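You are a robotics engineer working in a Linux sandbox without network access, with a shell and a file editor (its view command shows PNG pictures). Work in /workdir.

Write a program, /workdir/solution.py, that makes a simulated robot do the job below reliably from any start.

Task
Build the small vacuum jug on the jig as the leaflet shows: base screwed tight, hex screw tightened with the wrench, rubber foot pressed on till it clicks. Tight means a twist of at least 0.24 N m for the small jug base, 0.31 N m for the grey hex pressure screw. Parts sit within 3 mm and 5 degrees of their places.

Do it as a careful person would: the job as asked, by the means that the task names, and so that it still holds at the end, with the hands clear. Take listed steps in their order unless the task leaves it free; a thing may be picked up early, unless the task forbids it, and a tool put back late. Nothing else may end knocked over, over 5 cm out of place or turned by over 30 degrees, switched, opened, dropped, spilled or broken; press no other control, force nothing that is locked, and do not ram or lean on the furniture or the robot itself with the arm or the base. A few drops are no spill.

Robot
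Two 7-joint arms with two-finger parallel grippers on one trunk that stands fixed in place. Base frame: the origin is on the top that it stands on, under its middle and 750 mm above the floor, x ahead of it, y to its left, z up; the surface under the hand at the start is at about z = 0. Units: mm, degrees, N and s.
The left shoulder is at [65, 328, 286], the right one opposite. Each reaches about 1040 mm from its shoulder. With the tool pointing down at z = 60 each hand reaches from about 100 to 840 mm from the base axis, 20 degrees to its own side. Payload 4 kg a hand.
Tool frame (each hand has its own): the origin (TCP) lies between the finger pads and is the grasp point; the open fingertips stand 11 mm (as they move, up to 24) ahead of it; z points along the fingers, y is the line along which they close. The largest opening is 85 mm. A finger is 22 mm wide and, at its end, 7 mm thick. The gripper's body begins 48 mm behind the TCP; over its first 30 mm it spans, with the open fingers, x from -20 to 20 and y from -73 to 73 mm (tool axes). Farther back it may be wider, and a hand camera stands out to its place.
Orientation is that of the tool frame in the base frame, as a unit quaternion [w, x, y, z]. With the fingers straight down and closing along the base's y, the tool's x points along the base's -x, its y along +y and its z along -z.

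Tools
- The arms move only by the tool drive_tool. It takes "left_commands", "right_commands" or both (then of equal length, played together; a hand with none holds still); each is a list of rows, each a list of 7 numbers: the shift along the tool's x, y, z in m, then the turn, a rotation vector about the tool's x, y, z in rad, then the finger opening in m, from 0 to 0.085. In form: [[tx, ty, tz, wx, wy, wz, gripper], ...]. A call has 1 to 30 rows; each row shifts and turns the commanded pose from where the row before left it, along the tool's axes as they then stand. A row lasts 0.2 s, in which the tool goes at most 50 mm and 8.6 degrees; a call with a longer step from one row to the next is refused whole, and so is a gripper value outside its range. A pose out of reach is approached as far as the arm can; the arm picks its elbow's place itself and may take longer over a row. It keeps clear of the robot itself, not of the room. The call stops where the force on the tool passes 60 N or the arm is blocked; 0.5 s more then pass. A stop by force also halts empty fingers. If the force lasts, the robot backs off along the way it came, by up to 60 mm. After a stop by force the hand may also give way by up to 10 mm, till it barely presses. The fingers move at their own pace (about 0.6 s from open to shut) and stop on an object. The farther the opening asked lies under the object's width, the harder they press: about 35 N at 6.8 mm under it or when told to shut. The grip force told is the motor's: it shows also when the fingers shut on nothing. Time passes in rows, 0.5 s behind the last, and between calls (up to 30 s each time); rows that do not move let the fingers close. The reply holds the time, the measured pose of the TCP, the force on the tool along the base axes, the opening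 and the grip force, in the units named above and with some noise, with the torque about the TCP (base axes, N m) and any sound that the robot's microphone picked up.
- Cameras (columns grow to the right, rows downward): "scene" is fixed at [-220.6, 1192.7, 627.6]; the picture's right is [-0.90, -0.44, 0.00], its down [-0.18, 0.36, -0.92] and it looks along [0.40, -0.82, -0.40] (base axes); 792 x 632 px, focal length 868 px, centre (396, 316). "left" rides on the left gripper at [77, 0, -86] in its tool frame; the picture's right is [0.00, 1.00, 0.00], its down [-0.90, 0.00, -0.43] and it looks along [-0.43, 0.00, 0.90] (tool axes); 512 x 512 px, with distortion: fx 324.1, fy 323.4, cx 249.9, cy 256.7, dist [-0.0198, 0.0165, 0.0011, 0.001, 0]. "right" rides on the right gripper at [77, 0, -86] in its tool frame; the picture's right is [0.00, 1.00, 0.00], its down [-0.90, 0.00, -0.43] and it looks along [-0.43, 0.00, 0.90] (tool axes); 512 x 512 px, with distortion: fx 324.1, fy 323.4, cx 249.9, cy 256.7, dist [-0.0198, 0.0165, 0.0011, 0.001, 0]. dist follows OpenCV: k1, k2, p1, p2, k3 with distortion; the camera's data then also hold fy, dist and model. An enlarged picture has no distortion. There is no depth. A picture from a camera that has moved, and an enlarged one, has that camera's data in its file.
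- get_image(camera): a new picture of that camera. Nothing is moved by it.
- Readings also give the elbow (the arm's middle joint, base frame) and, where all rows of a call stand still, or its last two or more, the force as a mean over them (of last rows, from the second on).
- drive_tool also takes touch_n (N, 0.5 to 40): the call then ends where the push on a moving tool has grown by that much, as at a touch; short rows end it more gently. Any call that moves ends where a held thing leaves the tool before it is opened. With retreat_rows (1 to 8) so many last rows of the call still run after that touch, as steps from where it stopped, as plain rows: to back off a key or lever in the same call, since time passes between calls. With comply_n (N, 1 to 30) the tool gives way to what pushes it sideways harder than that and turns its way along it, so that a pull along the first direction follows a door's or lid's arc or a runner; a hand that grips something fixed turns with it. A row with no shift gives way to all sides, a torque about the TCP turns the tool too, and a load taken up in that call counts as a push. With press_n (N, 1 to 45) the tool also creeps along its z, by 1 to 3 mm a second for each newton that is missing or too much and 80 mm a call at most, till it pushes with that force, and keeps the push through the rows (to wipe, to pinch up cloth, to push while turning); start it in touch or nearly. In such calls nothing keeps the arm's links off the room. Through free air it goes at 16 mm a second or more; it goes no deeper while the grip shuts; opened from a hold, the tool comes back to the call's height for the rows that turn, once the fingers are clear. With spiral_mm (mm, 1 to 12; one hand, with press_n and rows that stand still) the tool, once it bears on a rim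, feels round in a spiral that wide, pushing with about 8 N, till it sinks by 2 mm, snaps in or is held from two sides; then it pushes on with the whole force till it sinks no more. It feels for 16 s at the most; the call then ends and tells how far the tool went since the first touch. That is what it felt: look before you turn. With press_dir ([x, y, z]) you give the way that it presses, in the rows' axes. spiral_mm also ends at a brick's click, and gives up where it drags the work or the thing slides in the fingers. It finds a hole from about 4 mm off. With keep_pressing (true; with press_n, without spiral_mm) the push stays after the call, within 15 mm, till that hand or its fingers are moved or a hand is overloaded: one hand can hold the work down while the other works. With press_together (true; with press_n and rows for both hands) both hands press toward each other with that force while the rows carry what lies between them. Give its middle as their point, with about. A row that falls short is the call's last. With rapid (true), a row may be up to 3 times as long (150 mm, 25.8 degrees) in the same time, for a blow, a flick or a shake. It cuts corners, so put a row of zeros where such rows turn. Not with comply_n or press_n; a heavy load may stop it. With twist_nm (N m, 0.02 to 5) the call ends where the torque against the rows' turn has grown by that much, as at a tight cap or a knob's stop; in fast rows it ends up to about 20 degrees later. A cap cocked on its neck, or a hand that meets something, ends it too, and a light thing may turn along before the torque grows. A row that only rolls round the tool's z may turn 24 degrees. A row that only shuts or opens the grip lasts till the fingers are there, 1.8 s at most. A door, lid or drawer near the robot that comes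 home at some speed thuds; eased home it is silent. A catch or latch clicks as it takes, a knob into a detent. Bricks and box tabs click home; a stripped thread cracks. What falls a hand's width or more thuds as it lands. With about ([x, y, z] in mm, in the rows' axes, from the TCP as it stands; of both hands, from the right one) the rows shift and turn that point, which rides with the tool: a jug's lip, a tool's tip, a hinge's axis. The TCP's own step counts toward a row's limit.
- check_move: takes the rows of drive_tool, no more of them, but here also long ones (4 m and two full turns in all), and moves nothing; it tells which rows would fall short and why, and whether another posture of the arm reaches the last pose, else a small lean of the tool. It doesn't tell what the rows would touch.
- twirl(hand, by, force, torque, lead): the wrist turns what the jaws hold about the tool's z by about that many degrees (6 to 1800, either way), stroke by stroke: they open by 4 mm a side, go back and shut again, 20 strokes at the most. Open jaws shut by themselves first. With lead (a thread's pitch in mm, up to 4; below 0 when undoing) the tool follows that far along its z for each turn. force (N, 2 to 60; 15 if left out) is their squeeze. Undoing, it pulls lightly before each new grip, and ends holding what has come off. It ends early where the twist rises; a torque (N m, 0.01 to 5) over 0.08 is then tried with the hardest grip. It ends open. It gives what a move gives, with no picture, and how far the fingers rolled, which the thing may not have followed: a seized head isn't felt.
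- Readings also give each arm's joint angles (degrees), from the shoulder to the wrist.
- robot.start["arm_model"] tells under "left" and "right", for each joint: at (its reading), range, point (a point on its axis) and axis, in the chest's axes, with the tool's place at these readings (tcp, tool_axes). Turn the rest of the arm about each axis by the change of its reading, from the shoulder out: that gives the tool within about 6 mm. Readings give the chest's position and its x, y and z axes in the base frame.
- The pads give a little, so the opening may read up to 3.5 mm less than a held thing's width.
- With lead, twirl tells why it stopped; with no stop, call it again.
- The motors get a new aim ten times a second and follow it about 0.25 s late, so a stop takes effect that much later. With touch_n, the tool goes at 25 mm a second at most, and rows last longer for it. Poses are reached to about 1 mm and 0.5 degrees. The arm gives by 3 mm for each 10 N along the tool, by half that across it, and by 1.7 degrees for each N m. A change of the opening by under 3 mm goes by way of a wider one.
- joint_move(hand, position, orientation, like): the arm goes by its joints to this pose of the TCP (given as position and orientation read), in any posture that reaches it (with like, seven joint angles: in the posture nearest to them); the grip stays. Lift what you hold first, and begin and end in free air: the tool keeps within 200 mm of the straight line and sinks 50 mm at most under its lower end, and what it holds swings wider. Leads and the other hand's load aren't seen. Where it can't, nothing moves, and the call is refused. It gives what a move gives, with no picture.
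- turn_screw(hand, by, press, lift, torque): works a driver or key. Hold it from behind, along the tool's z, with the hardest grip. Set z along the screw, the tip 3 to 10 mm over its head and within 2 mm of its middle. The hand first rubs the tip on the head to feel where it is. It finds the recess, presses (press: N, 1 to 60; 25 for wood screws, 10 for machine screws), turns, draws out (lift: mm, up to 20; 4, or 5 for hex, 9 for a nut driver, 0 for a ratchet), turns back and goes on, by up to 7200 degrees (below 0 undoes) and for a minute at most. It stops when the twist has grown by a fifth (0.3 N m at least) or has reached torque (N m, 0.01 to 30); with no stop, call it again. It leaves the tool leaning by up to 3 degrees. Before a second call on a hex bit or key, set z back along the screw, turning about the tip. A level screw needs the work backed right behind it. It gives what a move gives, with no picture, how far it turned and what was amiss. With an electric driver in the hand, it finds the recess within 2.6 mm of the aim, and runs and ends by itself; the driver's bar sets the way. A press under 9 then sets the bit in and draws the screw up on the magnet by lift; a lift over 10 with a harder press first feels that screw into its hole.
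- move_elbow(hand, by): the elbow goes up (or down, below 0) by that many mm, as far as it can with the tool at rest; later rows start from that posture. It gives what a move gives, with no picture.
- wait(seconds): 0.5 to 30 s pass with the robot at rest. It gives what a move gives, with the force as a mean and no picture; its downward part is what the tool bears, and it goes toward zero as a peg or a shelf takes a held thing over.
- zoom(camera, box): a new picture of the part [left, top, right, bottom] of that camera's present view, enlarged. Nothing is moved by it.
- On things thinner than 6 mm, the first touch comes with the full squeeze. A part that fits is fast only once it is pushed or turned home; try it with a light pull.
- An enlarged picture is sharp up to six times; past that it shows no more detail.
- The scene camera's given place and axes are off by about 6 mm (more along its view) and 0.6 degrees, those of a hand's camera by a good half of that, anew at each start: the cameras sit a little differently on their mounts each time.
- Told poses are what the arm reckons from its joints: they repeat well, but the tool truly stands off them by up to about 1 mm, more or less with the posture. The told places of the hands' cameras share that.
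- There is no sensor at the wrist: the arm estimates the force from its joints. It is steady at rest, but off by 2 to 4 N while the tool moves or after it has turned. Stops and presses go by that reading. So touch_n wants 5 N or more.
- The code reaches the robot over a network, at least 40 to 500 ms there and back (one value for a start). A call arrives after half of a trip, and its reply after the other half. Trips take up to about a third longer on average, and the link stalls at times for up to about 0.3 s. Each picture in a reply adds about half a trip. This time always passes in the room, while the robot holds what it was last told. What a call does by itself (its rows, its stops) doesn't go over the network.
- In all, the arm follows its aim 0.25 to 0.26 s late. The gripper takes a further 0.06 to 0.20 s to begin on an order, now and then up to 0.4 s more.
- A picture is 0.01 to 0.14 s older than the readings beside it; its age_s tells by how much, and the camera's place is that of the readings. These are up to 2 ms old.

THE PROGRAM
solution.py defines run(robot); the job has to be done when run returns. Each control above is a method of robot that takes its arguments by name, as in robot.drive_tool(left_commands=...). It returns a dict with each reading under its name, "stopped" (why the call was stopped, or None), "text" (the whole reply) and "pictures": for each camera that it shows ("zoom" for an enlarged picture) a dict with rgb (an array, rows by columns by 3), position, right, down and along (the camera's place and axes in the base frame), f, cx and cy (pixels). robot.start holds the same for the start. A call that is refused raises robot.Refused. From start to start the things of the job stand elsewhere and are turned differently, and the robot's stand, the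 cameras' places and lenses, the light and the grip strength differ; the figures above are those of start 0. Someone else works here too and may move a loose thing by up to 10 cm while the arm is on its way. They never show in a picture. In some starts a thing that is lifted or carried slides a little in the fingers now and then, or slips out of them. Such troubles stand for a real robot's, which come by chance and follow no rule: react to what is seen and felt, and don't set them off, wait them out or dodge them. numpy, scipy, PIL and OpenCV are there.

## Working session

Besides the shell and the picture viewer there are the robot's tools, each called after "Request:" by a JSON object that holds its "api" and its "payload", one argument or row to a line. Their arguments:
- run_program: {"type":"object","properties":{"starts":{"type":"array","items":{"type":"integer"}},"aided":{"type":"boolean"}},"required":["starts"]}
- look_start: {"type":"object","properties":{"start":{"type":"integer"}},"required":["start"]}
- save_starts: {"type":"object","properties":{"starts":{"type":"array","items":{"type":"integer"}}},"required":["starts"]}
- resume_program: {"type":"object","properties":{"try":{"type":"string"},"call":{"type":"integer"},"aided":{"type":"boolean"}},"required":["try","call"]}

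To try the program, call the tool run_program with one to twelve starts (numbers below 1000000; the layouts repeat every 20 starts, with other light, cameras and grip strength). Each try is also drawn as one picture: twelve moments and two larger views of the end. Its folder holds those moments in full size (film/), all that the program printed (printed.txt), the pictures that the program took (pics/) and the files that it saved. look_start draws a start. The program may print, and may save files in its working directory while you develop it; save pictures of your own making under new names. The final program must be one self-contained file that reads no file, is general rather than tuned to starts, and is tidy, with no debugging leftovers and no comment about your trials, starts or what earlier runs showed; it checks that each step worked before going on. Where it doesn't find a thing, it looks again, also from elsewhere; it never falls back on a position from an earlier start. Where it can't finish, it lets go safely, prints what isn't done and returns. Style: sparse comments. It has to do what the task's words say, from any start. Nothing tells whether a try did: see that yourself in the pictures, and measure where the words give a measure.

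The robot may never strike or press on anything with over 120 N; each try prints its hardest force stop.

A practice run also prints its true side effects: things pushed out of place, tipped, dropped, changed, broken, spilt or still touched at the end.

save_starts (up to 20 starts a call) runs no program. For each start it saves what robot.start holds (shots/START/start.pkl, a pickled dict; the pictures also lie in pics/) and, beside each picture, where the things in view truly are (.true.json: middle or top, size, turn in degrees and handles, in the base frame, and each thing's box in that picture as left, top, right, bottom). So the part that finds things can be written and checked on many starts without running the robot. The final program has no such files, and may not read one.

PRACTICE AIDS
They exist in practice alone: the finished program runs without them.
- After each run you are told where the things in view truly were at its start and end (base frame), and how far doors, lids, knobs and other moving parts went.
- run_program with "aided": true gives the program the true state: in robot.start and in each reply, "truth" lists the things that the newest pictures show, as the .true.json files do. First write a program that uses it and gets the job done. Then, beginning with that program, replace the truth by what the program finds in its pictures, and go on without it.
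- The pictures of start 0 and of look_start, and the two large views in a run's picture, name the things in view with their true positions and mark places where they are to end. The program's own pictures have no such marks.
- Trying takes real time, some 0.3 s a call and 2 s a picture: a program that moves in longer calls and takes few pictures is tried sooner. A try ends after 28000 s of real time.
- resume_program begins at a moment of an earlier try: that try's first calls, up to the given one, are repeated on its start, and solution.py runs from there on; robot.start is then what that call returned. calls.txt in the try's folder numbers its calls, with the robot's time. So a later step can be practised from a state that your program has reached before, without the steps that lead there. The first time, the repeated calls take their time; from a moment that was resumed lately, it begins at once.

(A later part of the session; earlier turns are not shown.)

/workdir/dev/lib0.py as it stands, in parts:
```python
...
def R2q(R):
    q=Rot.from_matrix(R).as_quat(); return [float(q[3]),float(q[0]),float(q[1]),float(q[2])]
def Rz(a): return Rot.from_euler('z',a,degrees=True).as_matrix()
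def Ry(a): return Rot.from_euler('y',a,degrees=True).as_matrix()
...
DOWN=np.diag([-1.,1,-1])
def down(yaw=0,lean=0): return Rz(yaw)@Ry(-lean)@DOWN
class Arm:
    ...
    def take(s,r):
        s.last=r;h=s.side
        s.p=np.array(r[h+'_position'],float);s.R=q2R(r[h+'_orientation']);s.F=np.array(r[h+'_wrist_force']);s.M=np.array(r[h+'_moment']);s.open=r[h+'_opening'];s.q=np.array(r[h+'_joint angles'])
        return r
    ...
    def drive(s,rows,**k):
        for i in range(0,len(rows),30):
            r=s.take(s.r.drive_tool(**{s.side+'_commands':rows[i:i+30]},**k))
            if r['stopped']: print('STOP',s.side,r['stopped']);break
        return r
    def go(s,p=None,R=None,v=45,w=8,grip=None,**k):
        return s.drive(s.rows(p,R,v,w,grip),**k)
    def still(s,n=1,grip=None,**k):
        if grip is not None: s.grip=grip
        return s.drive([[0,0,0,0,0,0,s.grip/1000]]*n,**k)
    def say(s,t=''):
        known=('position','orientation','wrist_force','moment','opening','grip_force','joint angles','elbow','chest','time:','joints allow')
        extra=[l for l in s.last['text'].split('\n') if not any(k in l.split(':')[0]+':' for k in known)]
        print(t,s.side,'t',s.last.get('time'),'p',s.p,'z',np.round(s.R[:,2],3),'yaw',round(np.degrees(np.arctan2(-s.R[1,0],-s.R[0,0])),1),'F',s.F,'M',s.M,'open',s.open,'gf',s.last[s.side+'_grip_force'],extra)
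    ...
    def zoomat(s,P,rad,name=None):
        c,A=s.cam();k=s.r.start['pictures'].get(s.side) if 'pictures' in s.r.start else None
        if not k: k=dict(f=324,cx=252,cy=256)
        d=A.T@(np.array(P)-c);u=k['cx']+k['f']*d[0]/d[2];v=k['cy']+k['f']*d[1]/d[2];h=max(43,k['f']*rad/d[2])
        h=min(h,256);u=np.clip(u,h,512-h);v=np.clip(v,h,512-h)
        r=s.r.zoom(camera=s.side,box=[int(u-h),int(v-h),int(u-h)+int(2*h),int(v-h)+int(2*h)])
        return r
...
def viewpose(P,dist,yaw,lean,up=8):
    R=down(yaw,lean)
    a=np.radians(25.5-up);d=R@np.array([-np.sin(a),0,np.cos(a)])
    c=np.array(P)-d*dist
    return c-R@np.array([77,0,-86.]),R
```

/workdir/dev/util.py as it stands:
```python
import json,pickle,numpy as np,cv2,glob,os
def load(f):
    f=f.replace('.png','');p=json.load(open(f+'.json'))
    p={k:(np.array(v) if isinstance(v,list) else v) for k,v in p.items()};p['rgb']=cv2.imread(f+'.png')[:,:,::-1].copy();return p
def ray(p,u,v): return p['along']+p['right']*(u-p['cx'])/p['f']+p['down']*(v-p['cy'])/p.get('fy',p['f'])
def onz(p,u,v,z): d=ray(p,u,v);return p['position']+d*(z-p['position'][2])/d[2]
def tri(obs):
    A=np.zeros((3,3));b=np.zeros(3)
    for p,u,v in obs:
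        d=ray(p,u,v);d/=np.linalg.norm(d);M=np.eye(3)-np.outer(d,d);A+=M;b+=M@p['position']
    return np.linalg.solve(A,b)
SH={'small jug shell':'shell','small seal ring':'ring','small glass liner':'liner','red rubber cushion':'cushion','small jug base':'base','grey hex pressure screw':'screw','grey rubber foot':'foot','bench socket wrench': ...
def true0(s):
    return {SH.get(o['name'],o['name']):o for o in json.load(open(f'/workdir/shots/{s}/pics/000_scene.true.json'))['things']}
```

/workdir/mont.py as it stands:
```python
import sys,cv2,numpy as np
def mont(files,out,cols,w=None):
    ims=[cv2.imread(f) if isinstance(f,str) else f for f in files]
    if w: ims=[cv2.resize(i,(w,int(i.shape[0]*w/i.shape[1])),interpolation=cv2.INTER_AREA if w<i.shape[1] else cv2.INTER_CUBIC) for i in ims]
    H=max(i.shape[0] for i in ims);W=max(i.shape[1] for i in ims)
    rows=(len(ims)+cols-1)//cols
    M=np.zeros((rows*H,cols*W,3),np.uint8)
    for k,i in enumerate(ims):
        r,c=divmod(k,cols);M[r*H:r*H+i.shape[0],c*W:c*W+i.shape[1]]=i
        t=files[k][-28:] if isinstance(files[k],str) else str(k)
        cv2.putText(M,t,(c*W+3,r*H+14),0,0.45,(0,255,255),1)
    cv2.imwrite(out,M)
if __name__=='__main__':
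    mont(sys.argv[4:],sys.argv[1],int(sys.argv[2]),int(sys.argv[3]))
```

```bash
cd /workdir; python3 - <<'E'
import sys;sys.path.insert(0,'dev')
from util import *
from scipy.spatial.transform import Rotation as Rot
for s in list(range(20,39))+[40]:
    a=true0(s);b=true0(s%20)
    print(s,[(n,a[n]['centre'],b[n]['centre'],a[n]['tilt']) for n in a if n in b and (np.abs(np.subtract(a[n]['centre'],b[n]['centre'])).max()>1.5 or a[n]['tilt'])],[(n,a[n]['centre']) for n in a if n not in b],end='; ')
print()
np.set_printoptions(suppress=True,precision=3,linewidth=150)
for s in [0,1]:
  d=pickle.load(open(f'shots/{s}/start.pkl','rb'))
  for h in ['left','right']:
    m=d['arm_model'][h]
    R=np.eye(3);t=np.zeros(3);o=[]
    for a,p,ax in zip(m['at'],m['point'],m['axis']):
        p=np.array(p);ax=np.array(ax);o.append(((R@p+t).round(0).tolist(),(R@ax).round(2).tolist()))
        r=Rot.from_rotvec(ax*np.radians(0-a)).as_matrix();t=t+R@(p-r@p);R=R@r
    if s==0: print(h,o)
    print(R@m['tcp']+t,(R@np.array(m['tool_axes']).T).round(2).tolist())
for s in range(20):
    d=pickle.load(open(f'shots/{s}/start.pkl','rb'));print(s,np.round(d['left_joint angles']),np.round(d['right_joint angles']))
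E
```

```text
20 [('liner', [378.0, 275.0, 29.0], [378.0, 275.0, 29.0], 90)] []; 21 [] [('box of cushions', [655.0, 410.0, 30.0])]; 22 [] [('box of rubber feet', [645.0, -420.0, 35.0])]; 23 [] []; 24 [] []; 25 [] []; 26 [] []; 27 [] []; 28 [] []; 29 [] []; 30 [] [('box of rubber feet', [645.0, -520.0, 35.0])]; 31 [] []; 32 [] []; 33 [] [('base', [177.0, -37.0, 38.0])]; 34 [] [('screw', [147.0, -206.0, 11.0])]; 35 [] []; 36 [] []; 37 [] []; 38 [] [('ring', [285.0, 486.0, 37.0]), ('cushion', [74.0, 158.0, 7.0])]; 40 [('liner', [378.0, 275.0, 29.0], [378.0, 275.0, 29.0], 90)] []; 
left [([60.0, 330.0, -128.0], [0.0, 0.0, -1.0]), ([60.0, 335.0, 0.0], [-0.0, 1.0, 0.0]), ([60.0, 342.0, 210.0], [0.0, -0.0, 1.0]), ([60.0, 335.0, 421.0], [-0.0, 1.0, -0.0]), ([60.0, 329.0, 629.0], [-0.0, -0.0, 1.0]), ([60.0, 329.0, 735.0], [-0.0, 1.0, 0.0]), ([60.0, 329.0, 903.0], [0.0, -0.0, 1.0])]
[  60.036  328.749 1044.72 ] [[-1.0, 0.0, 0.0], [-0.0, -1.0, -0.0], [0.0, -0.0, 1.0]]
right [([60.0, -330.0, -128.0], [0.0, 0.0, 1.0]), ([60.0, -335.0, -0.0], [0.0, 1.0, 0.0]), ([60.0, -342.0, 210.0], [-0.0, -0.0, -1.0]), ([60.0, -335.0, 421.0], [0.0, 1.0, 0.0]), ([60.0, -329.0, 629.0], [-0.0, 0.0, -1.0]), ([60.0, -329.0, 735.0], [-0.0, 1.0, 0.0]), ([60.0, -329.0, 903.0], [-0.0, 0.0, -1.0])]
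[  60.028 -328.76  1044.631] [[-1.0, 0.0, 0.0], [-0.0, -1.0, -0.0], [0.0, -0.0, 1.0]]
[  60.194  328.745 1044.673] [[-1.0, -0.0, 0.0], [0.0, -1.0, 0.0], [0.0, 0.0, 1.0]]
[  59.933 -328.613 1044.694] [[-1.0, 0.0, 0.0], [-0.0, -1.0, -0.0], [0.0, -0.0, 1.0]]
0 [110. -33.  80.  98.  32.  88. 147.] [ 45.  18.   0.  78.  -0.  83. 136.]
1 [ -3.  13. -31.  87.   7.  82. 152.] [ -7.  19. -44.  85.  13.  81. 142.]
2 [-10.  13. -39.  88.   8.  81. 150.] [ 26.  12. -16.  88.   3.  80. 138.]
3 [ 23.  -2.  -5.  94.  -0.  89. 153.] [ 38.  11.  -1.  77.   0.  92. 142.]
4 [ 36.  33. -12.  43.   7. 104. 135.] [120. -41.  77.  97.  40.  93. 136.]
5 [ 16.  22. -23.  79.   9.  80. 141.] [ 30.  -3.   3.  92.   0.  90. 153.]
6 [ 18.  36. -24.  56.  14.  90. 142.] [  19.   20.   57.   80.  -16.   88. -144.]
7 [  3.  20. -37.  81.  12.  83. 141.] [-14.  16. -51.  79.  13.  90. 145.]
8 [  5.  18. -30.  84.   9.  80. 145.] [ 16.   1. -14.  88.   0.  91. 150.]
9 [  16.   23.   46.   77.  -16.   86. -152.] [ 46.  20.   0.  68.   0.  92. 134.]
10 [ 12.   6. -25.  84.   3.  90. 143.] [-32.  16. -67.  81.  14.  93. 146.]
11 [-22.  23. -47.  86.  17.  79. 154.] [ -9.  19. -46.  90.  14.  76. 142.]
12 [ 15.   9. -25.  87.   4.  85. 140.] [-28.  17. -65.  81.  16.  91. 144.]
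13 [-12.  10. -36.  90.   6.  82. 156.] [ -3.  19. -39.  89.  12.  76. 143.]
14 [ -2.  14. -31.  90.   7.  78. 150.] [ -8.  18. -45.  85.  13.  82. 143.]
15 [ 39.  28.   1.  55.  -0.  96. 142.] [116. -38.  77.  96.  37.  93. 140.]
16 [ -1.  14. -30.  87.   7.  81. 150.] [ 16.   3. -17.  86.   1.  92. 148.]
17 [  23.   16.   53.   90.  -13.   80. -149.] [ 23.  23. -17.  63.   7.  95. 142.]
18 [  28.   25.   62.   85.  -22.   83. -145.] [ 43.  17.  -1.  68.   0.  95. 136.]
19 [133. -42.  74. 102.  40.  91. 117.] [ 14.  22. -24.  80.   9.  80. 142.]
```

```bash
cd /workdir; cat >> dev/lib0.py <<'E'
def wrap(a): return (a+180)%360-180
SHO={'left':np.array([60,330.,285.8]),'right':np.array([60,-330.,285.8])}
def posture(side,p,R):
    w=np.array(p)-309.7*R[:,2]-SHO[side];phi=np.degrees(np.arctan2(w[1],w[0]));r=np.hypot(w[0],w[1]);d=np.linalg.norm(w)
    L1,L2=420.8,314.4
    j4=np.degrees(np.arccos(np.clip((d*d-L1*L1-L2*L2)/(2*L1*L2),-1,1)))
    j2=np.degrees(np.arctan2(r,w[2])-np.arctan2(L2*np.sin(np.radians(j4)),L1+L2*np.cos(np.radians(j4))))
    a,b,c=Rot.from_matrix((Rz(phi)@Ry(j2+j4)).T@R@np.diag([-1.,-1,1])).as_euler('ZYZ',degrees=True)
    s=1 if side=='left' else -1
    return np.array([-s*phi,j2,0,j4,s*a,b,s*c])
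def polar(side,p,R):
    w=np.array(p)-309.7*R[:,2]-SHO[side];phi=np.degrees(np.arctan2(w[1],w[0]))
    z=Rz(-phi)@R[:,2];ax=np.cross([0,0,-1.],z);n=np.linalg.norm(ax);tv=ax/max(n,1e-9)*np.arctan2(n,-z[2])
    Y=Rot.from_rotvec(-tv).as_matrix()@Rz(-phi)@R@DOWN
    return np.array([phi,np.hypot(w[0],w[1]),p[2],tv[0],tv[1],wrap(np.degrees(np.arctan2(Y[1,0],Y[0,0]))-180)])
def unpolar(side,s):
    R=Rz(s[0])@Rot.from_rotvec([s[3],s[4],0]).as_matrix()@Rz(s[5]+180)@DOWN
    p=SHO[side]+Rz(s[0])@[s[1],0,0]+309.7*R[:,2];p[2]=s[2]
    return p,R
def swing(a,p,R,v=40,grip=None):
    s0=polar(a.side,a.p,a.R);s1=polar(a.side,np.array(p,float),R)
    for n in range(1,200):
        P=[unpolar(a.side,s0+(s1-s0)*i/n) for i in range(n+1)]
        if all(np.linalg.norm(x[0]-y[0])<v and np.degrees(Rot.from_matrix(x[1].T@y[1]).magnitude())<8.4 for x,y in zip(P,P[1:])):break
    rows=[]
    for x,y in zip(P,P[1:]): rows+=a.rows(y[0],y[1],50,8.5,grip,x[0],x[1])
    return a.drive(rows)
def fly(a,p,R,h=300,grip=None):
    if a.p[2]<h-3:a.go([*a.p[:2],h])
    swing(a,[p[0],p[1],max(h,p[2])],R,grip=grip)
    if p[2]<h:a.go(p,R)
def azi(a,P): d=np.array(P)[:2]-SHO[a.side][:2];return np.degrees(np.arctan2(d[1],d[0]))
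def jm(a,p,R):
    a.take(a.r.joint_move(hand=a.side,position=[float(x) for x in p],orientation=R2q(R),like=[float(x) for x in posture(a.side,p,R)]))
def parkpose(a):
    s=1 if a.side=='left' else -1
    return unpolar(a.side,[s*45,280,340,0,0,0])
E
cat > dev/e2.py <<'E'
def run(robot):
    L=Arm(robot,'left');R=Arm(robot,'right')
    J=np.array([325,-64,0.])
    for a in (L,R):
        jm(a,*parkpose(a));a.say('park');print(a.q,posture(a.side,a.p,a.R).round(1))
    for a in (L,R):
        for roll,lean,dist in [(-120,0,260),(-60,-20,260),(0,15,250),(0,-20,330),(60,-5,240),(120,-15,280)]:
            p,Rr=viewpose(J+[0,8,30],dist,azi(a,J)+180+roll,lean,12)
            swing(a,p,Rr);a.still(1);print(p.round(1),(a.p-p).round(1),a.q);a.zoomat(J+[0,8,35],100)
        if a is L:
            p=np.array([325,-64,220.]);Rr=down(azi(a,J)+180);swing(a,p,Rr)
            for i in range(3): a.say('s');a.still(1)
            for i in range(3): a.go(p,Rr);a.say('g')
            for i in range(5): a.drive([[0.0003,0,0,0,0,0,0.085]]);a.say('step')
            for g in (85,58,43,27,0): a.still(1,g);a.say('grip');robot.zoom(camera='left',box=[0,0,512,512])
        swing(a,*parkpose(a))
E
cat dev/lib0.py dev/e2.py > solution.py
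```

```text
(no output)
```

Request:
{"api": "run_program", "payload": {
  "starts": [1],
  "aided": true
}}

```text
start 1: the program ran to its end; ended at 87 s after 62 calls; force stops 0; side effects: none; picture: runs/005_start1/film.png
truly, at the start (base frame, mm): small jug shell middle [379.0, 82.0, 53.0], turned 41.0 degrees; small seal ring middle [385.0, 286.0, 37.0], turned -90.0 degrees; small glass liner middle [498.0, 293.0, 66.0], turned 16.0 degrees; red rubber cushion middle [291.0, 266.0, 7.0], turned 124.0 degrees; small jug base middle [181.0, -60.0, 38.0], turned 53.0 degrees; grey hex pressure screw middle [299.0, -450.0, 11.0], turned 169.0 degrees; grey rubber foot middle [170.0, -334.0, 11.0], turned 17.0 degrees; leaflet middle [609.0, -134.0, 133.0], turned -87.0 degrees; bench socket wrench middle [401.0, -274.0, 36.0], turned -119.0 degrees
truly, at the end (base frame, mm): small jug shell middle [379.0, 82.0, 53.0], turned 41.0 degrees; small seal ring middle [385.0, 286.0, 37.0], turned -90.0 degrees; small glass liner middle [498.0, 293.0, 66.0], turned 16.0 degrees; red rubber cushion middle [291.0, 266.0, 7.0], turned 124.0 degrees; small jug base middle [181.0, -60.0, 38.0], turned 53.0 degrees; grey hex pressure screw middle [299.0, -450.0, 11.0], turned 169.0 degrees; grey rubber foot middle [170.0, -334.0, 11.0], turned 17.0 degrees; bench socket wrench middle [401.0, -274.0, 36.0], turned -119.0 degrees
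5.2 p [324.8 -64.2 220.8] z [ 0.004 -0.002 -1.   ] yaw 123.7 F [-2.7  0.4  1. ] M [ 0.05 -0.17  0.24] open 85.1 gf 0.2 []
g left t 46.0 p [324.6 -64.  219.3] z [ 0.002 -0.001 -1.   ] yaw 123.8 F [-3.3  1.1  0.4] M [ 0.   -0.17  0.21] open 85.1 gf 0.1 []
step left t 46.8 p [324.7 -64.  219.5] z [ 0.002 -0.001 -1.   ] yaw 123.8 F [-3.6  1.1  0. ] M [ 0.   -0.22  0.2 ] open 85.1 gf 0.1 []
step left t 47.5 p [324.7 -64.  219.5] z [ 0.002 -0.001 -1.   ] yaw 123.8 F [-3.7  1.3  0.3] M [-0.07 -0.28  0.2 ] open 85.1 gf 0.1 []
step left t 48.3 p [325.9 -64.3 219.6] z [ 0.002 -0.001 -1.   ] yaw 123.8 F [-4.1  0.8 -0.3] M [ 0.03 -0.43  0.21] open 85.1 gf 0.1 []
step left t 49.0 p [325.8 -64.3 219.5] z [ 0.002 -0.001 -1.   ] yaw 123.8 F [-4.   0.5 -0.3] M [ 0.02 -0.43  0.19] open 85.1 gf 0.0 []
step left t 49.8 p [325.4 -65.2 219.7] z [ 0.004 -0.002 -1.   ] yaw 123.8 F [-3.1  1.3 -1.6] M [-0.03 -0.31  0.13] open 85.1 gf 0.0 []
grip left t 50.5 p [325.4 -65.1 219.5] z [ 0.002 -0.001 -1.   ] yaw 123.8 F [-3.1  1.1 -1.3] M [-0.02 -0.39  0.14] open 85.1 gf 0.0 ['left_mean force: [-3.02, 1.21, -1.3]', 'right_mean force: [4.74, 1.84, 0.17]']
grip left t 51.8 p [325.4 -65.1 219.5] z [ 0.002 -0.001 -1.   ] yaw 123.8 F [-2.7  0.7 -1.1] M [ 0.08 -0.26  0.17] open 58.3 gf 0.1 ['left_mean force: [-2.88, 1.05, -1.22]', 'right_mean force: [4.77, 2.05, 0.1]']
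grip left t 53.0 p [325.4 -65.1 219.4] z [ 0.002 -0.001 -1.   ] yaw 123.8 F [-2.8  0.6 -1. ] M [ 0.13 -0.26  0.17] open 43.1 gf 0.0 ['left_mean force: [-2.86, 0.73, -1.03]', 'right_mean force: [4.92, 2.09, -0.04]']
grip left t 54.2 p [325.4 -65.1 219.4] z [ 0.002 -0.001 -1.   ] yaw 123.8 F [-3.   0.8 -1. ] M [ 0.08 -0.29  0.16] open 27.3 gf 0.0 ['left_mean force: [-3.0, 0.7, -1.1]', 'right_mean force: [5.22, 2.07, -0.06]']
grip left t 55.5 p [325.5 -65.  219.4] z [ 0.002 -0.001 -1.   ] yaw 123.8 F [-2.8  1.  -0.9] M [ 0.   -0.25  0.19] open 0.0 gf 22.8 ['left_mean force: [-2.9, 1.0, -0.77]', 'right_mean force: [5.39, 2.13, 0.0]']
[320.8 -40.3 196.8] [ 1.3 -0.4 -0.6] [  25.9   21.1  -28.7  105.7   11.8   56.2 -134.8]
[255.1 -37.4 181.2] [-0.1  0.2  0.1] [  45.2   18.9  -35.7  118.4   38.8   54.9 -119.7]
[341.  -40.  186.6] [-0.1 -0.8 -0.1] [ 13.1  43.2 -57.1  89.4  30.   81.3 -30.2]
[ 268.3 -112.9  250.7] [0.7 0.5 1. ] [ -65.3   17.5 -124.1  128.9   27.    44.3  -29.2]
[333.8 -88.6 175. ] [-0.1  0.5 -0.7] [-12.6  38.7 -76.5 113.4  40.4  59.1  23.6]
[382.5 -71.3 206.9] [ 0.4 -0.2 -0. ] [ -9.8  59.7 -89.8  90.9  44.9  87.9  84.7]
```

```bash
cd /workdir; cd runs/004_start1; head -28 printed.txt | cut -c1-200;  python3 ../../mont.py ../../v/a.png 6 330 pics/*zoom.png
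```

```text
bash: cd: runs/004_start1: No such file or directory
head: cannot open 'printed.txt' for reading: No such file or directory
python3.13: can't open file '/workdir/../../mont.py': [Errno 2] No such file or directory
```

View /workdir/v/a.png

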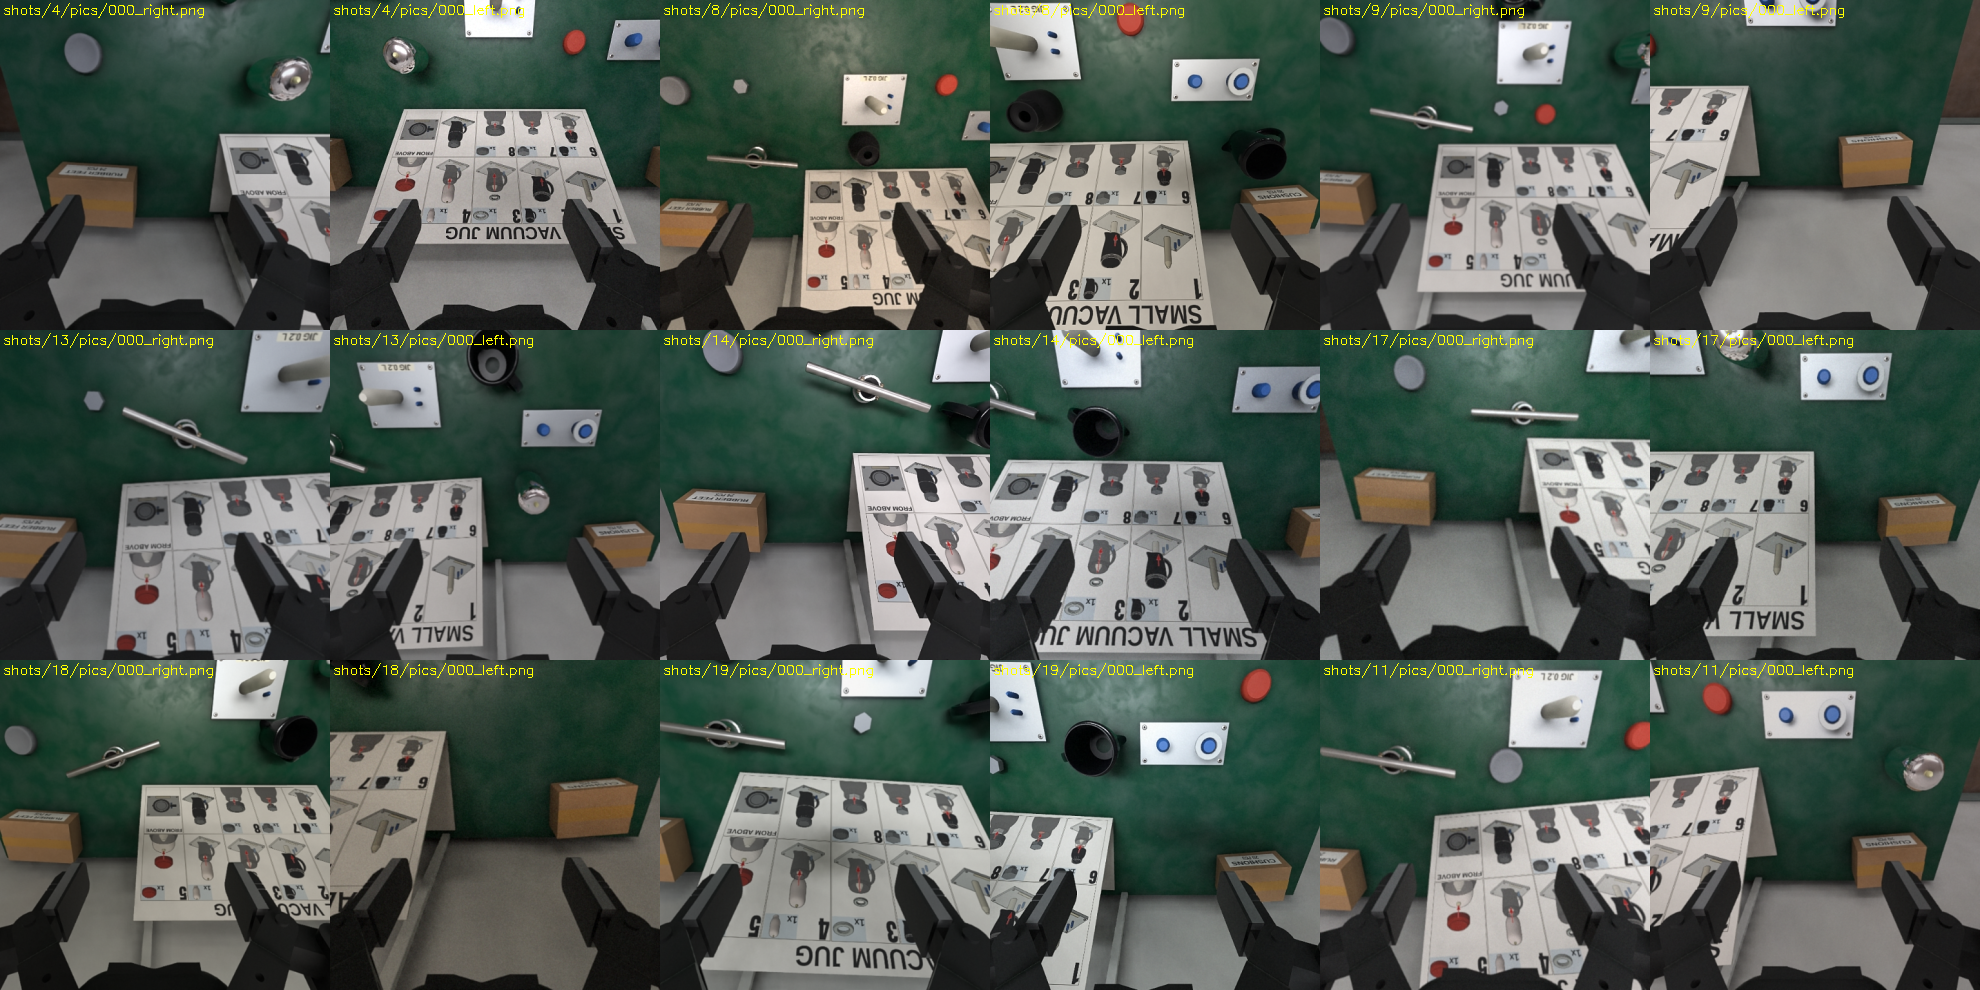

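```bash
cd /workdir; cd runs/005_start1; head -16 printed.txt | cut -c1-150;  python3 ../../mont.py ../../v/a.png 6 330 pics/*zoom.png
```

```text
park left t 8.4 p [258.  527.7 339.7] z [-0.002 -0.001 -1.   ] yaw -135.0 F [-4.3 -0.9 -0.4] M [ 0.29 -0.43  0.22] open 85.1 gf 0.0 []
[-36.8  -4.2   7.7 104.4   0.6  79.9  -0.7] [-4.490e+01 -3.900e+00  0.000e+00  1.042e+02  0.000e+00  7.980e+01
 -1.000e-01]
park right t 16.3 p [ 258.  -528.   339.7] z [ 0.003  0.001 -1.   ] yaw 135.2 F [4.3 1.4 1. ] M [0.1  0.74 0.15] open 85.1 gf 0.1 []
[-4.170e+01 -4.100e+00  3.500e+00  1.045e+02  1.000e-01  7.960e+01
  4.000e-01] [-45.2  -4.    0.  104.3  -0.2  79.7   0.4]
[341.3 -54.9 196.8] [-0.4  1.1 -1.3] [ 26.8  35.9 -44.4  88.9  26.7  66.5  99.5]
[356.8   9.  181.2] [ 0.2 -0.1  0.4] [  4.2  29.8 -41.5 105.   -0.3  46.3  75.3]
[337.6 -74.8 186.6] [-0.3 -0.4  0. ] [ 49.2  42.4 -12.3  69.6   7.4  84.   -5.1]
[280.2  10.6 250.7] [ 0.4  0.3 -0.9] [ 39.2   2.6 -16.2 119.2   0.8  38.3   0.5]
[291.3 -58.3 175. ] [-0.4  0.   0. ] [ 59.3  26.   -4.3  99.2   8.3  53.1 -72.4]
[ 298.9 -109.4  206.9] [ 0.2 -0.2  0.5] [  75.1   37.5   12.8   74.     3.9   78.2 -129.1]
s left t 41.4 p [325.1 -63.8 220.2] z [-0.001 -0.002 -1.   ] yaw 123.9 F [-3.5 -0.4 -0.1] M [ 0.11 -0.38  0.15] open 85.1 gf 0.1 []
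s left t 42.1 p [324.9 -64.1 219.8] z [-0.002  0.001 -1.   ] yaw 124.1 F [-2.9 -0.1 -1.3] M [ 0.15 -0.38  0.2 ] open 85.1 gf 0.0 ['left_mean force: [-
s left t 42.9 p [324.9 -64.1 219.9] z [-0.002  0.001 -1.   ] yaw 124.1 F [-2.9  0.1 -1.5] M [ 0.09 -0.36  0.18] open 85.1 gf 0.0 ['left_mean force: [-
g left t 44.4 p [324.9 -64.1 219.9] z [-0.002  0.001 -1.   ] yaw 124.1 F [-2.9 -0.2 -1.4] M [ 0.17 -0.33  0.18] open 85.1 gf 0.1 []
```

View /workdir/v/a.png

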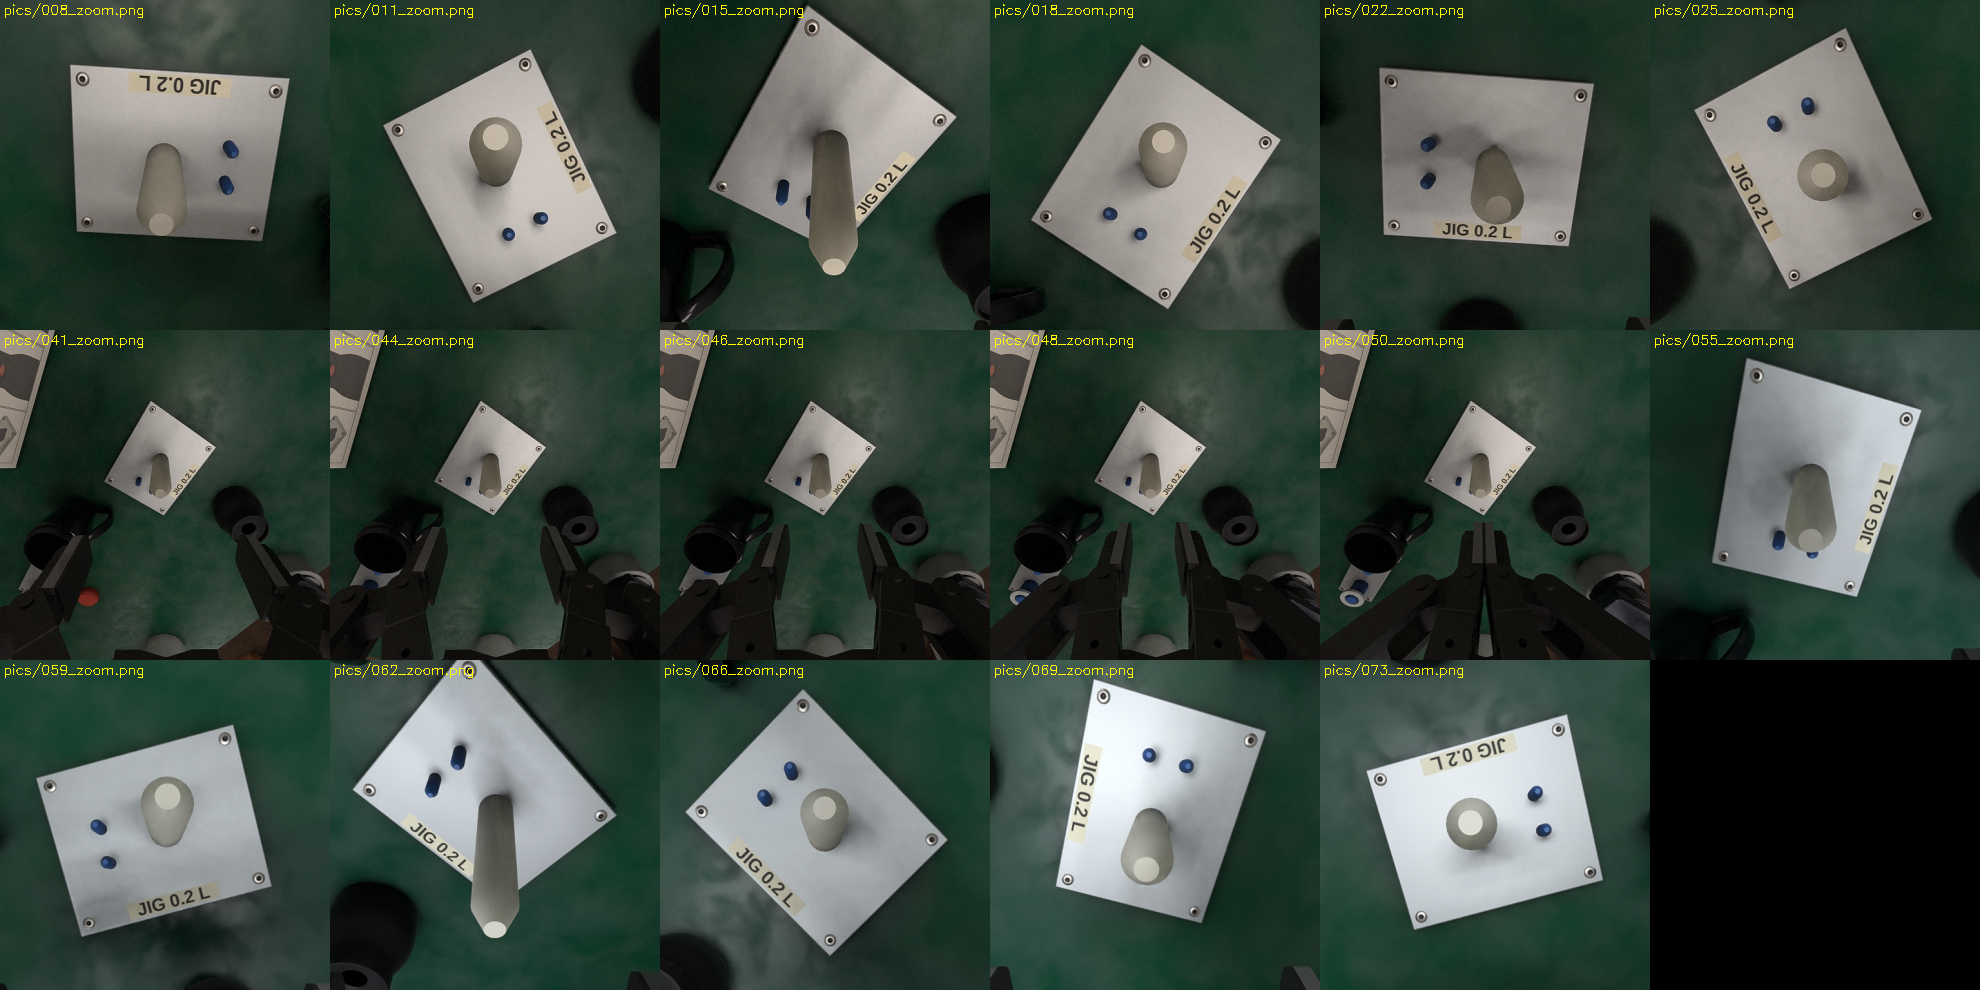

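```bash
cd /workdir; cat > dev/vis0.py <<'E'
import numpy as np, cv2
from scipy.spatial.transform import Rotation as Rot
from scipy.optimize import least_squares
class View:
    def __init__(s,pic,mount=None):
        s.rgb=pic['rgb'];s.f=pic['f'];s.c=np.array([pic['cx'],pic['cy']])-0.5
        A=np.array([pic['right'],pic['down'],pic['along']],float).T
        s.told=(np.array(pic['position'],float),Rot.from_matrix(A).as_matrix())
        s.soft=cv2.GaussianBlur(np.sqrt(s.rgb.astype(np.float32)+4)*16,(0,0),1.0)
        s.correct(np.zeros(6) if mount is None else mount)
    def correct(s,m):
        s.at=s.told[0]+s.told[1]@m[:3];s.axes=s.told[1]@Rot.from_rotvec(np.radians(m[3:6])).as_matrix()
    def project(s,P):
        d=(np.asarray(P,float)-s.at)@s.axes
        return s.c+s.f*d[...,:2]/np.maximum(d[...,2:],1e-3)
    def ray(s,uv):
        uv=(np.asarray(uv,float)-s.c)/s.f
        return np.concatenate([uv,np.ones_like(uv[...,:1])],-1)@s.axes.T
    def onz(s,uv,z):
        d=s.ray(uv);return s.at+d*(z-s.at[2])/d[...,2:]
    def sample(s,uv,img=None):
        uv=np.asarray(uv,np.float32)
        return cv2.remap(s.soft if img is None else img,uv[...,0],uv[...,1],cv2.INTER_LINEAR,borderMode=cv2.BORDER_REPLICATE)
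    def edges(s,P,T,reach):
        uv=s.project(P);t=s.project(P+0.01*T)-uv;t/=np.linalg.norm(t,axis=1,keepdims=True)+1e-12
        n=np.stack([t[:,1],-t[:,0]],1);k=np.arange(-reach-1.5,reach+1.6,0.5)
        pr=s.sample(uv[:,None]+k[None,:,None]*n[:,None])
        g=np.linalg.norm(pr[:,2:]-pr[:,:-2],axis=2);k=k[1:-1]
        pk=(g[:,1:-1]>=g[:,:-2])&(g[:,1:-1]>g[:,2:])
        sc=np.where(pk,g[:,1:-1],0)*np.exp(-0.5*(k[1:-1]/reach)**2);i=sc.argmax(1)+1;r=np.arange(len(P))
        a,b,c=g[r,i-1],g[r,i],g[r,i+1];off=k[i]+0.25*(a-c)/np.minimum(a-2*b+c,-1e-6)
        ok=(sc.max(1)>0)&(b>2)&(uv>2).all(1)&(uv<509).all(1)
        return uv+np.where(ok,off,0)[:,None]*n,n,ok*np.minimum(b/8,1)
def circle(c,r,n=60,R=np.eye(3)):
    a=np.linspace(0,2*np.pi,n,endpoint=False);u=np.stack([np.cos(a),np.sin(a),0*a],1);t=np.stack([-np.sin(a),np.cos(a),0*a],1)
    return np.asarray(c)+r*u@R.T,t@R.T
def line(a,b,n=20):
    a=np.asarray(a,float);b=np.asarray(b,float);k=np.linspace(.06,.94,n)[:,None]
    return a+k*(b-a),np.tile((b-a)/np.linalg.norm(b-a),(n,1))
def join(cs): return np.vstack([c[0] for c in cs]),np.vstack([c[1] for c in cs])
def fit(views,model,x,reaches,prior=None):
    x=np.array(x,float)
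    for reach in reaches:
        E=[v.edges(*model(x,v),reach) for v in views]
        def res(x):
            out=[]
            for v,(e,n,w) in zip(views,E):
                P=model(x,v)[0];out.append(w*((v.project(P)-e)*n).sum(1))
            return np.concatenate(out+([prior(x)] if prior else []))
        s=least_squares(res,x,loss='cauchy',f_scale=max(0.7,reach/4),max_nfev=20);x=s.x
    return x,s.fun
def draw(v,P,img=None,col=(0,255,255),gain=True):
    if img is None: img=(np.sqrt(v.rgb[:,:,::-1]/255.)*255).astype(np.uint8).copy() if gain else v.rgb[:,:,::-1].copy()
    for u in v.project(P): cv2.circle(img,tuple(int(round(k*16)) for k in np.clip(u,-999,999)),10,col,-1,cv2.LINE_AA,4)
    return img
E
cat > dev/ba.py <<'E'
import sys;sys.path.insert(0,'/workdir/dev');sys.path.insert(0,'/workdir')
from util import *;from vis0 import *;from mont import mont
np.set_printoptions(suppress=True,precision=2,linewidth=170)
fs=sorted(glob.glob('runs/005_start1/pics/*zoom.png'));ims=[]
for F in (fs[:6],fs[-6:]):
    V=[View(load(f)) for f in F]
    for v in V: v.f0=v.f
    def model(x,v):
        v.correct(x[:6]);J=np.array([x[6],x[7],0]);R=Rot.from_euler('z',x[8],degrees=True).as_matrix()
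        w,y0,y1,zp,zt,rt,px,py,pz,pr=x[9:19]
        C=J+np.array([[-w,y0,zp],[w,y0,zp],[w,y1,zp],[-w,y1,zp]])@R.T
        return join([line(C[i],C[i-1],30) for i in range(4)]+[circle(J+[0,0,zt],rt,40)]+[circle(J+R@[s*px,py,pz],pr,12) for s in(-1,1)])
    x0=np.array([0,0,0,0,0,0,325,-64,0,55,-60,75,6,125,5,12,43,32,1.5])
    x,r=fit(V,model,x0,[25,15,10,6],lambda x:(x-x0)*np.r_[[.01]*9,[3]*10]);print(x)
    x,r=fit(V,model,x,[6,4,3,2,2],lambda x:(x-x0)*.01);print(x,np.median(abs(r)),[round(float(np.sqrt((k**2).mean())),2) for k in r[:-19].reshape(6,-1)])
    ims+=[draw(v,model(x,v)[0]) for v in V[1:3]]
mont(ims,'v/a.png',4,480)
E
python3 dev/ba.py
```

```text
[ -0.98  -2.57  -0.46  -0.17  -0.15   0.39 324.4  -59.79  -0.02  54.73 -59.64  74.69   9.24 123.88   5.02  11.68  41.9   25.86   4.31]
[ -1.01  -2.75   0.62  -0.16  -0.14   0.35 324.39 -59.77   0.01  54.46 -59.36  74.35   9.51 123.49   4.99  11.66  41.81  26.83   4.12] 0.25619732842356846 [0.39, 0.49, 0.94, 0.39, 0.42, 0.43]
[  3.27   0.21   2.21   0.05  -0.13   0.81 325.14 -61.74  -0.86  54.32 -56.59  76.86   9.78 123.58   7.37  10.98  40.47  11.01   0.02]
[  3.93   1.18   1.65   0.2   -0.17   0.43 325.21 -61.73  -0.51  54.43 -56.7   76.99   9.99 122.89   7.21  11.39  40.63  10.17   0.  ] 0.16754377336236195 [0.36, 0.53, 0.63, 0.47, 0.5, 0.67]
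```

View /workdir/v/a.png

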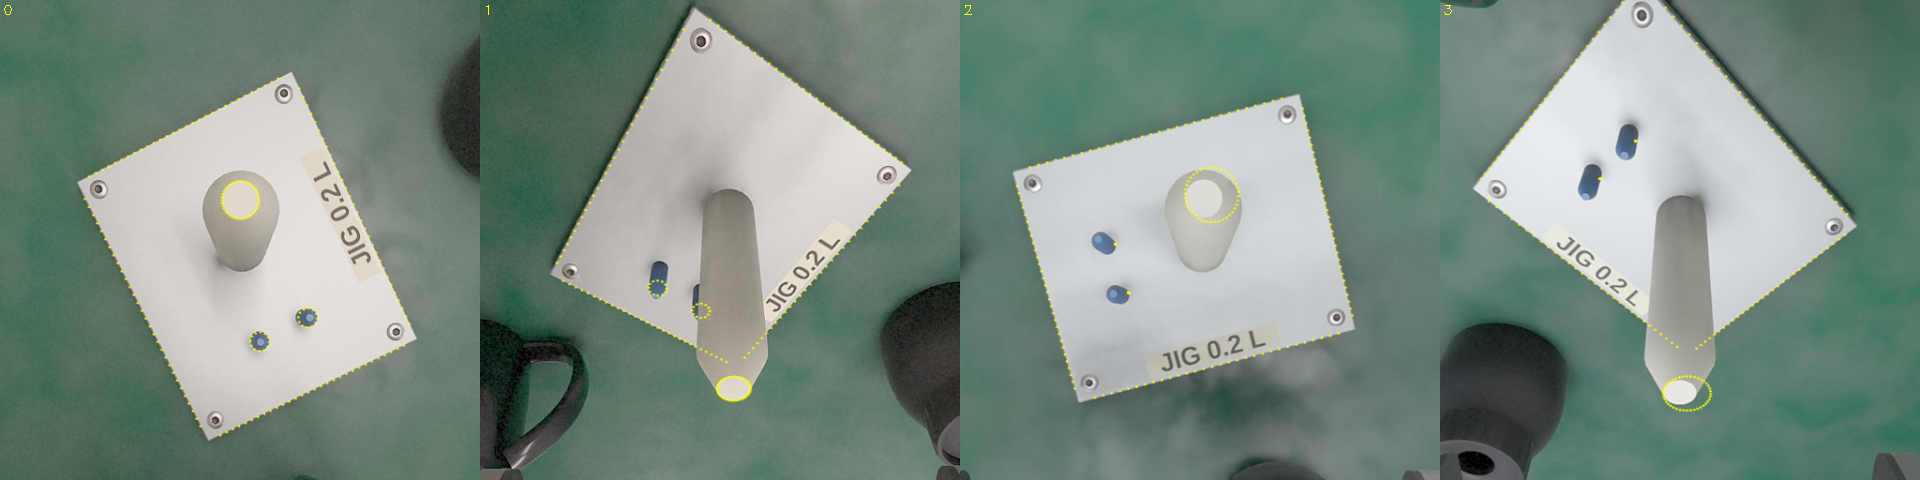

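```bash
cd /workdir; sed -i 's/x0=np.array(\[0,0,0,0,0,0,325,-64,0,55,-60,75,6,125,5,12,43,32,1.5\])/x0=np.array([0,0,0,0,0,0,325,-60,0,54.5,-59.4,74.4,9,123.5,5,11.7,42,34,1.6]);x0[:6]=[-1,-2.7,0,-.16,-.14,.35] if F[0]==fs[0] else [3.9,1.1,1.6,.2,-.17,.4]/; s/\[25,15,10,6\]/[8,5]/' dev/ba.py; python3 dev/ba.py
cat > dev/meas.py <<'E'
import sys;sys.path.insert(0,'/workdir/dev');sys.path.insert(0,'/workdir')
from util import *;from vis0 import *;from mont import mont
def grid(v,o,ex,ey,half,px=500):
    k=(np.arange(px)+.5)/px*2*half-half
    P=np.array(o)+k[None,:,None]*np.array(ex)-k[:,None,None]*np.array(ey)
    im=v.sample(v.project(P),(np.power(v.rgb[:,:,::-1]/255.,.45)*255).astype(np.uint8)).copy();ov=im.copy()
    for t in range(-int(half//10)*10,int(half)+1,10):
        u=int((t+half)/2/half*px);cv2.line(ov,(u,0),(u,px),(0,255,255),1);cv2.line(ov,(0,u),(px,u),(0,255,255),1)
    im=cv2.addWeighted(im,.8,ov,.2,0)
    for t in range(-int(half//10)*10,int(half)+1,10):
        u=int((t+half)/2/half*px);cv2.putText(im,str(t),(u-8,px-4),0,.35,(0,255,255));cv2.putText(im,str(int(-t+(o[2] if ey[2] else 0))),(2,u+4),0,.35,(0,255,255))
    return im
def top(v,o,half): return grid(v,o,[1,0,0],[0,1,0],half)
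def side(v,o,half):
    d=np.array(o)-v.at;d[2]=0;d/=np.linalg.norm(d);return grid(v,o,[d[1],-d[0],0],[0,0,1],half)
if __name__=='__main__':
    ML=np.array([-1,-2.75,.6,-.16,-.14,.35]);MR=np.array([3.9,1.2,1.6,.2,-.17,.43])
    g=lambda n,m:View(load(f'runs/003_start1/pics/{n:03d}_zoom'),m)
    mont([top(g(61,ML),[379,82,106],60),top(g(61,ML),[379,82,50],70),side(g(57,ML),[379,82,60],70),side(g(66,ML),[498,293,70],75),
      top(g(81,ML),[385,286,40],30),top(g(39,MR),[181,-60,75],35),top(g(29,MR),[401,-274,60],35),side(g(24,MR),[401,-274,40],50)],'v/a.png',4)
E
python3 dev/meas.py
```

```text
[ -1.01  -2.81   0.65  -0.17  -0.13   0.35 324.4  -59.77   0.01  54.49 -59.38  74.37   9.37 123.46   4.99  12.07  42.7   33.93   2.39]
[ -1.04  -2.75   0.56  -0.16  -0.13   0.34 324.4  -59.77   0.02  54.47 -59.38  74.37   9.5  123.5    4.99  12.13  42.9   33.06   2.26] 0.2689168410625575 [0.52, 0.61, 0.97, 0.6, 0.49, 0.51]
[  3.26   0.33   2.29   0.08   0.05  -0.01 325.18 -58.96  -0.02  54.31 -59.33  74.07   9.8  123.53   5.    12.23  42.22  33.99   2.3 ]
[  3.22   0.15   3.17   0.08   0.06  -0.   325.18 -58.95  -0.04  54.11 -59.09  73.79   9.94 123.2    4.98  11.82  42.32  33.42   2.01] 0.28352614114173835 [0.8, 0.51, 0.52, 0.68, 0.74, 0.52]
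```

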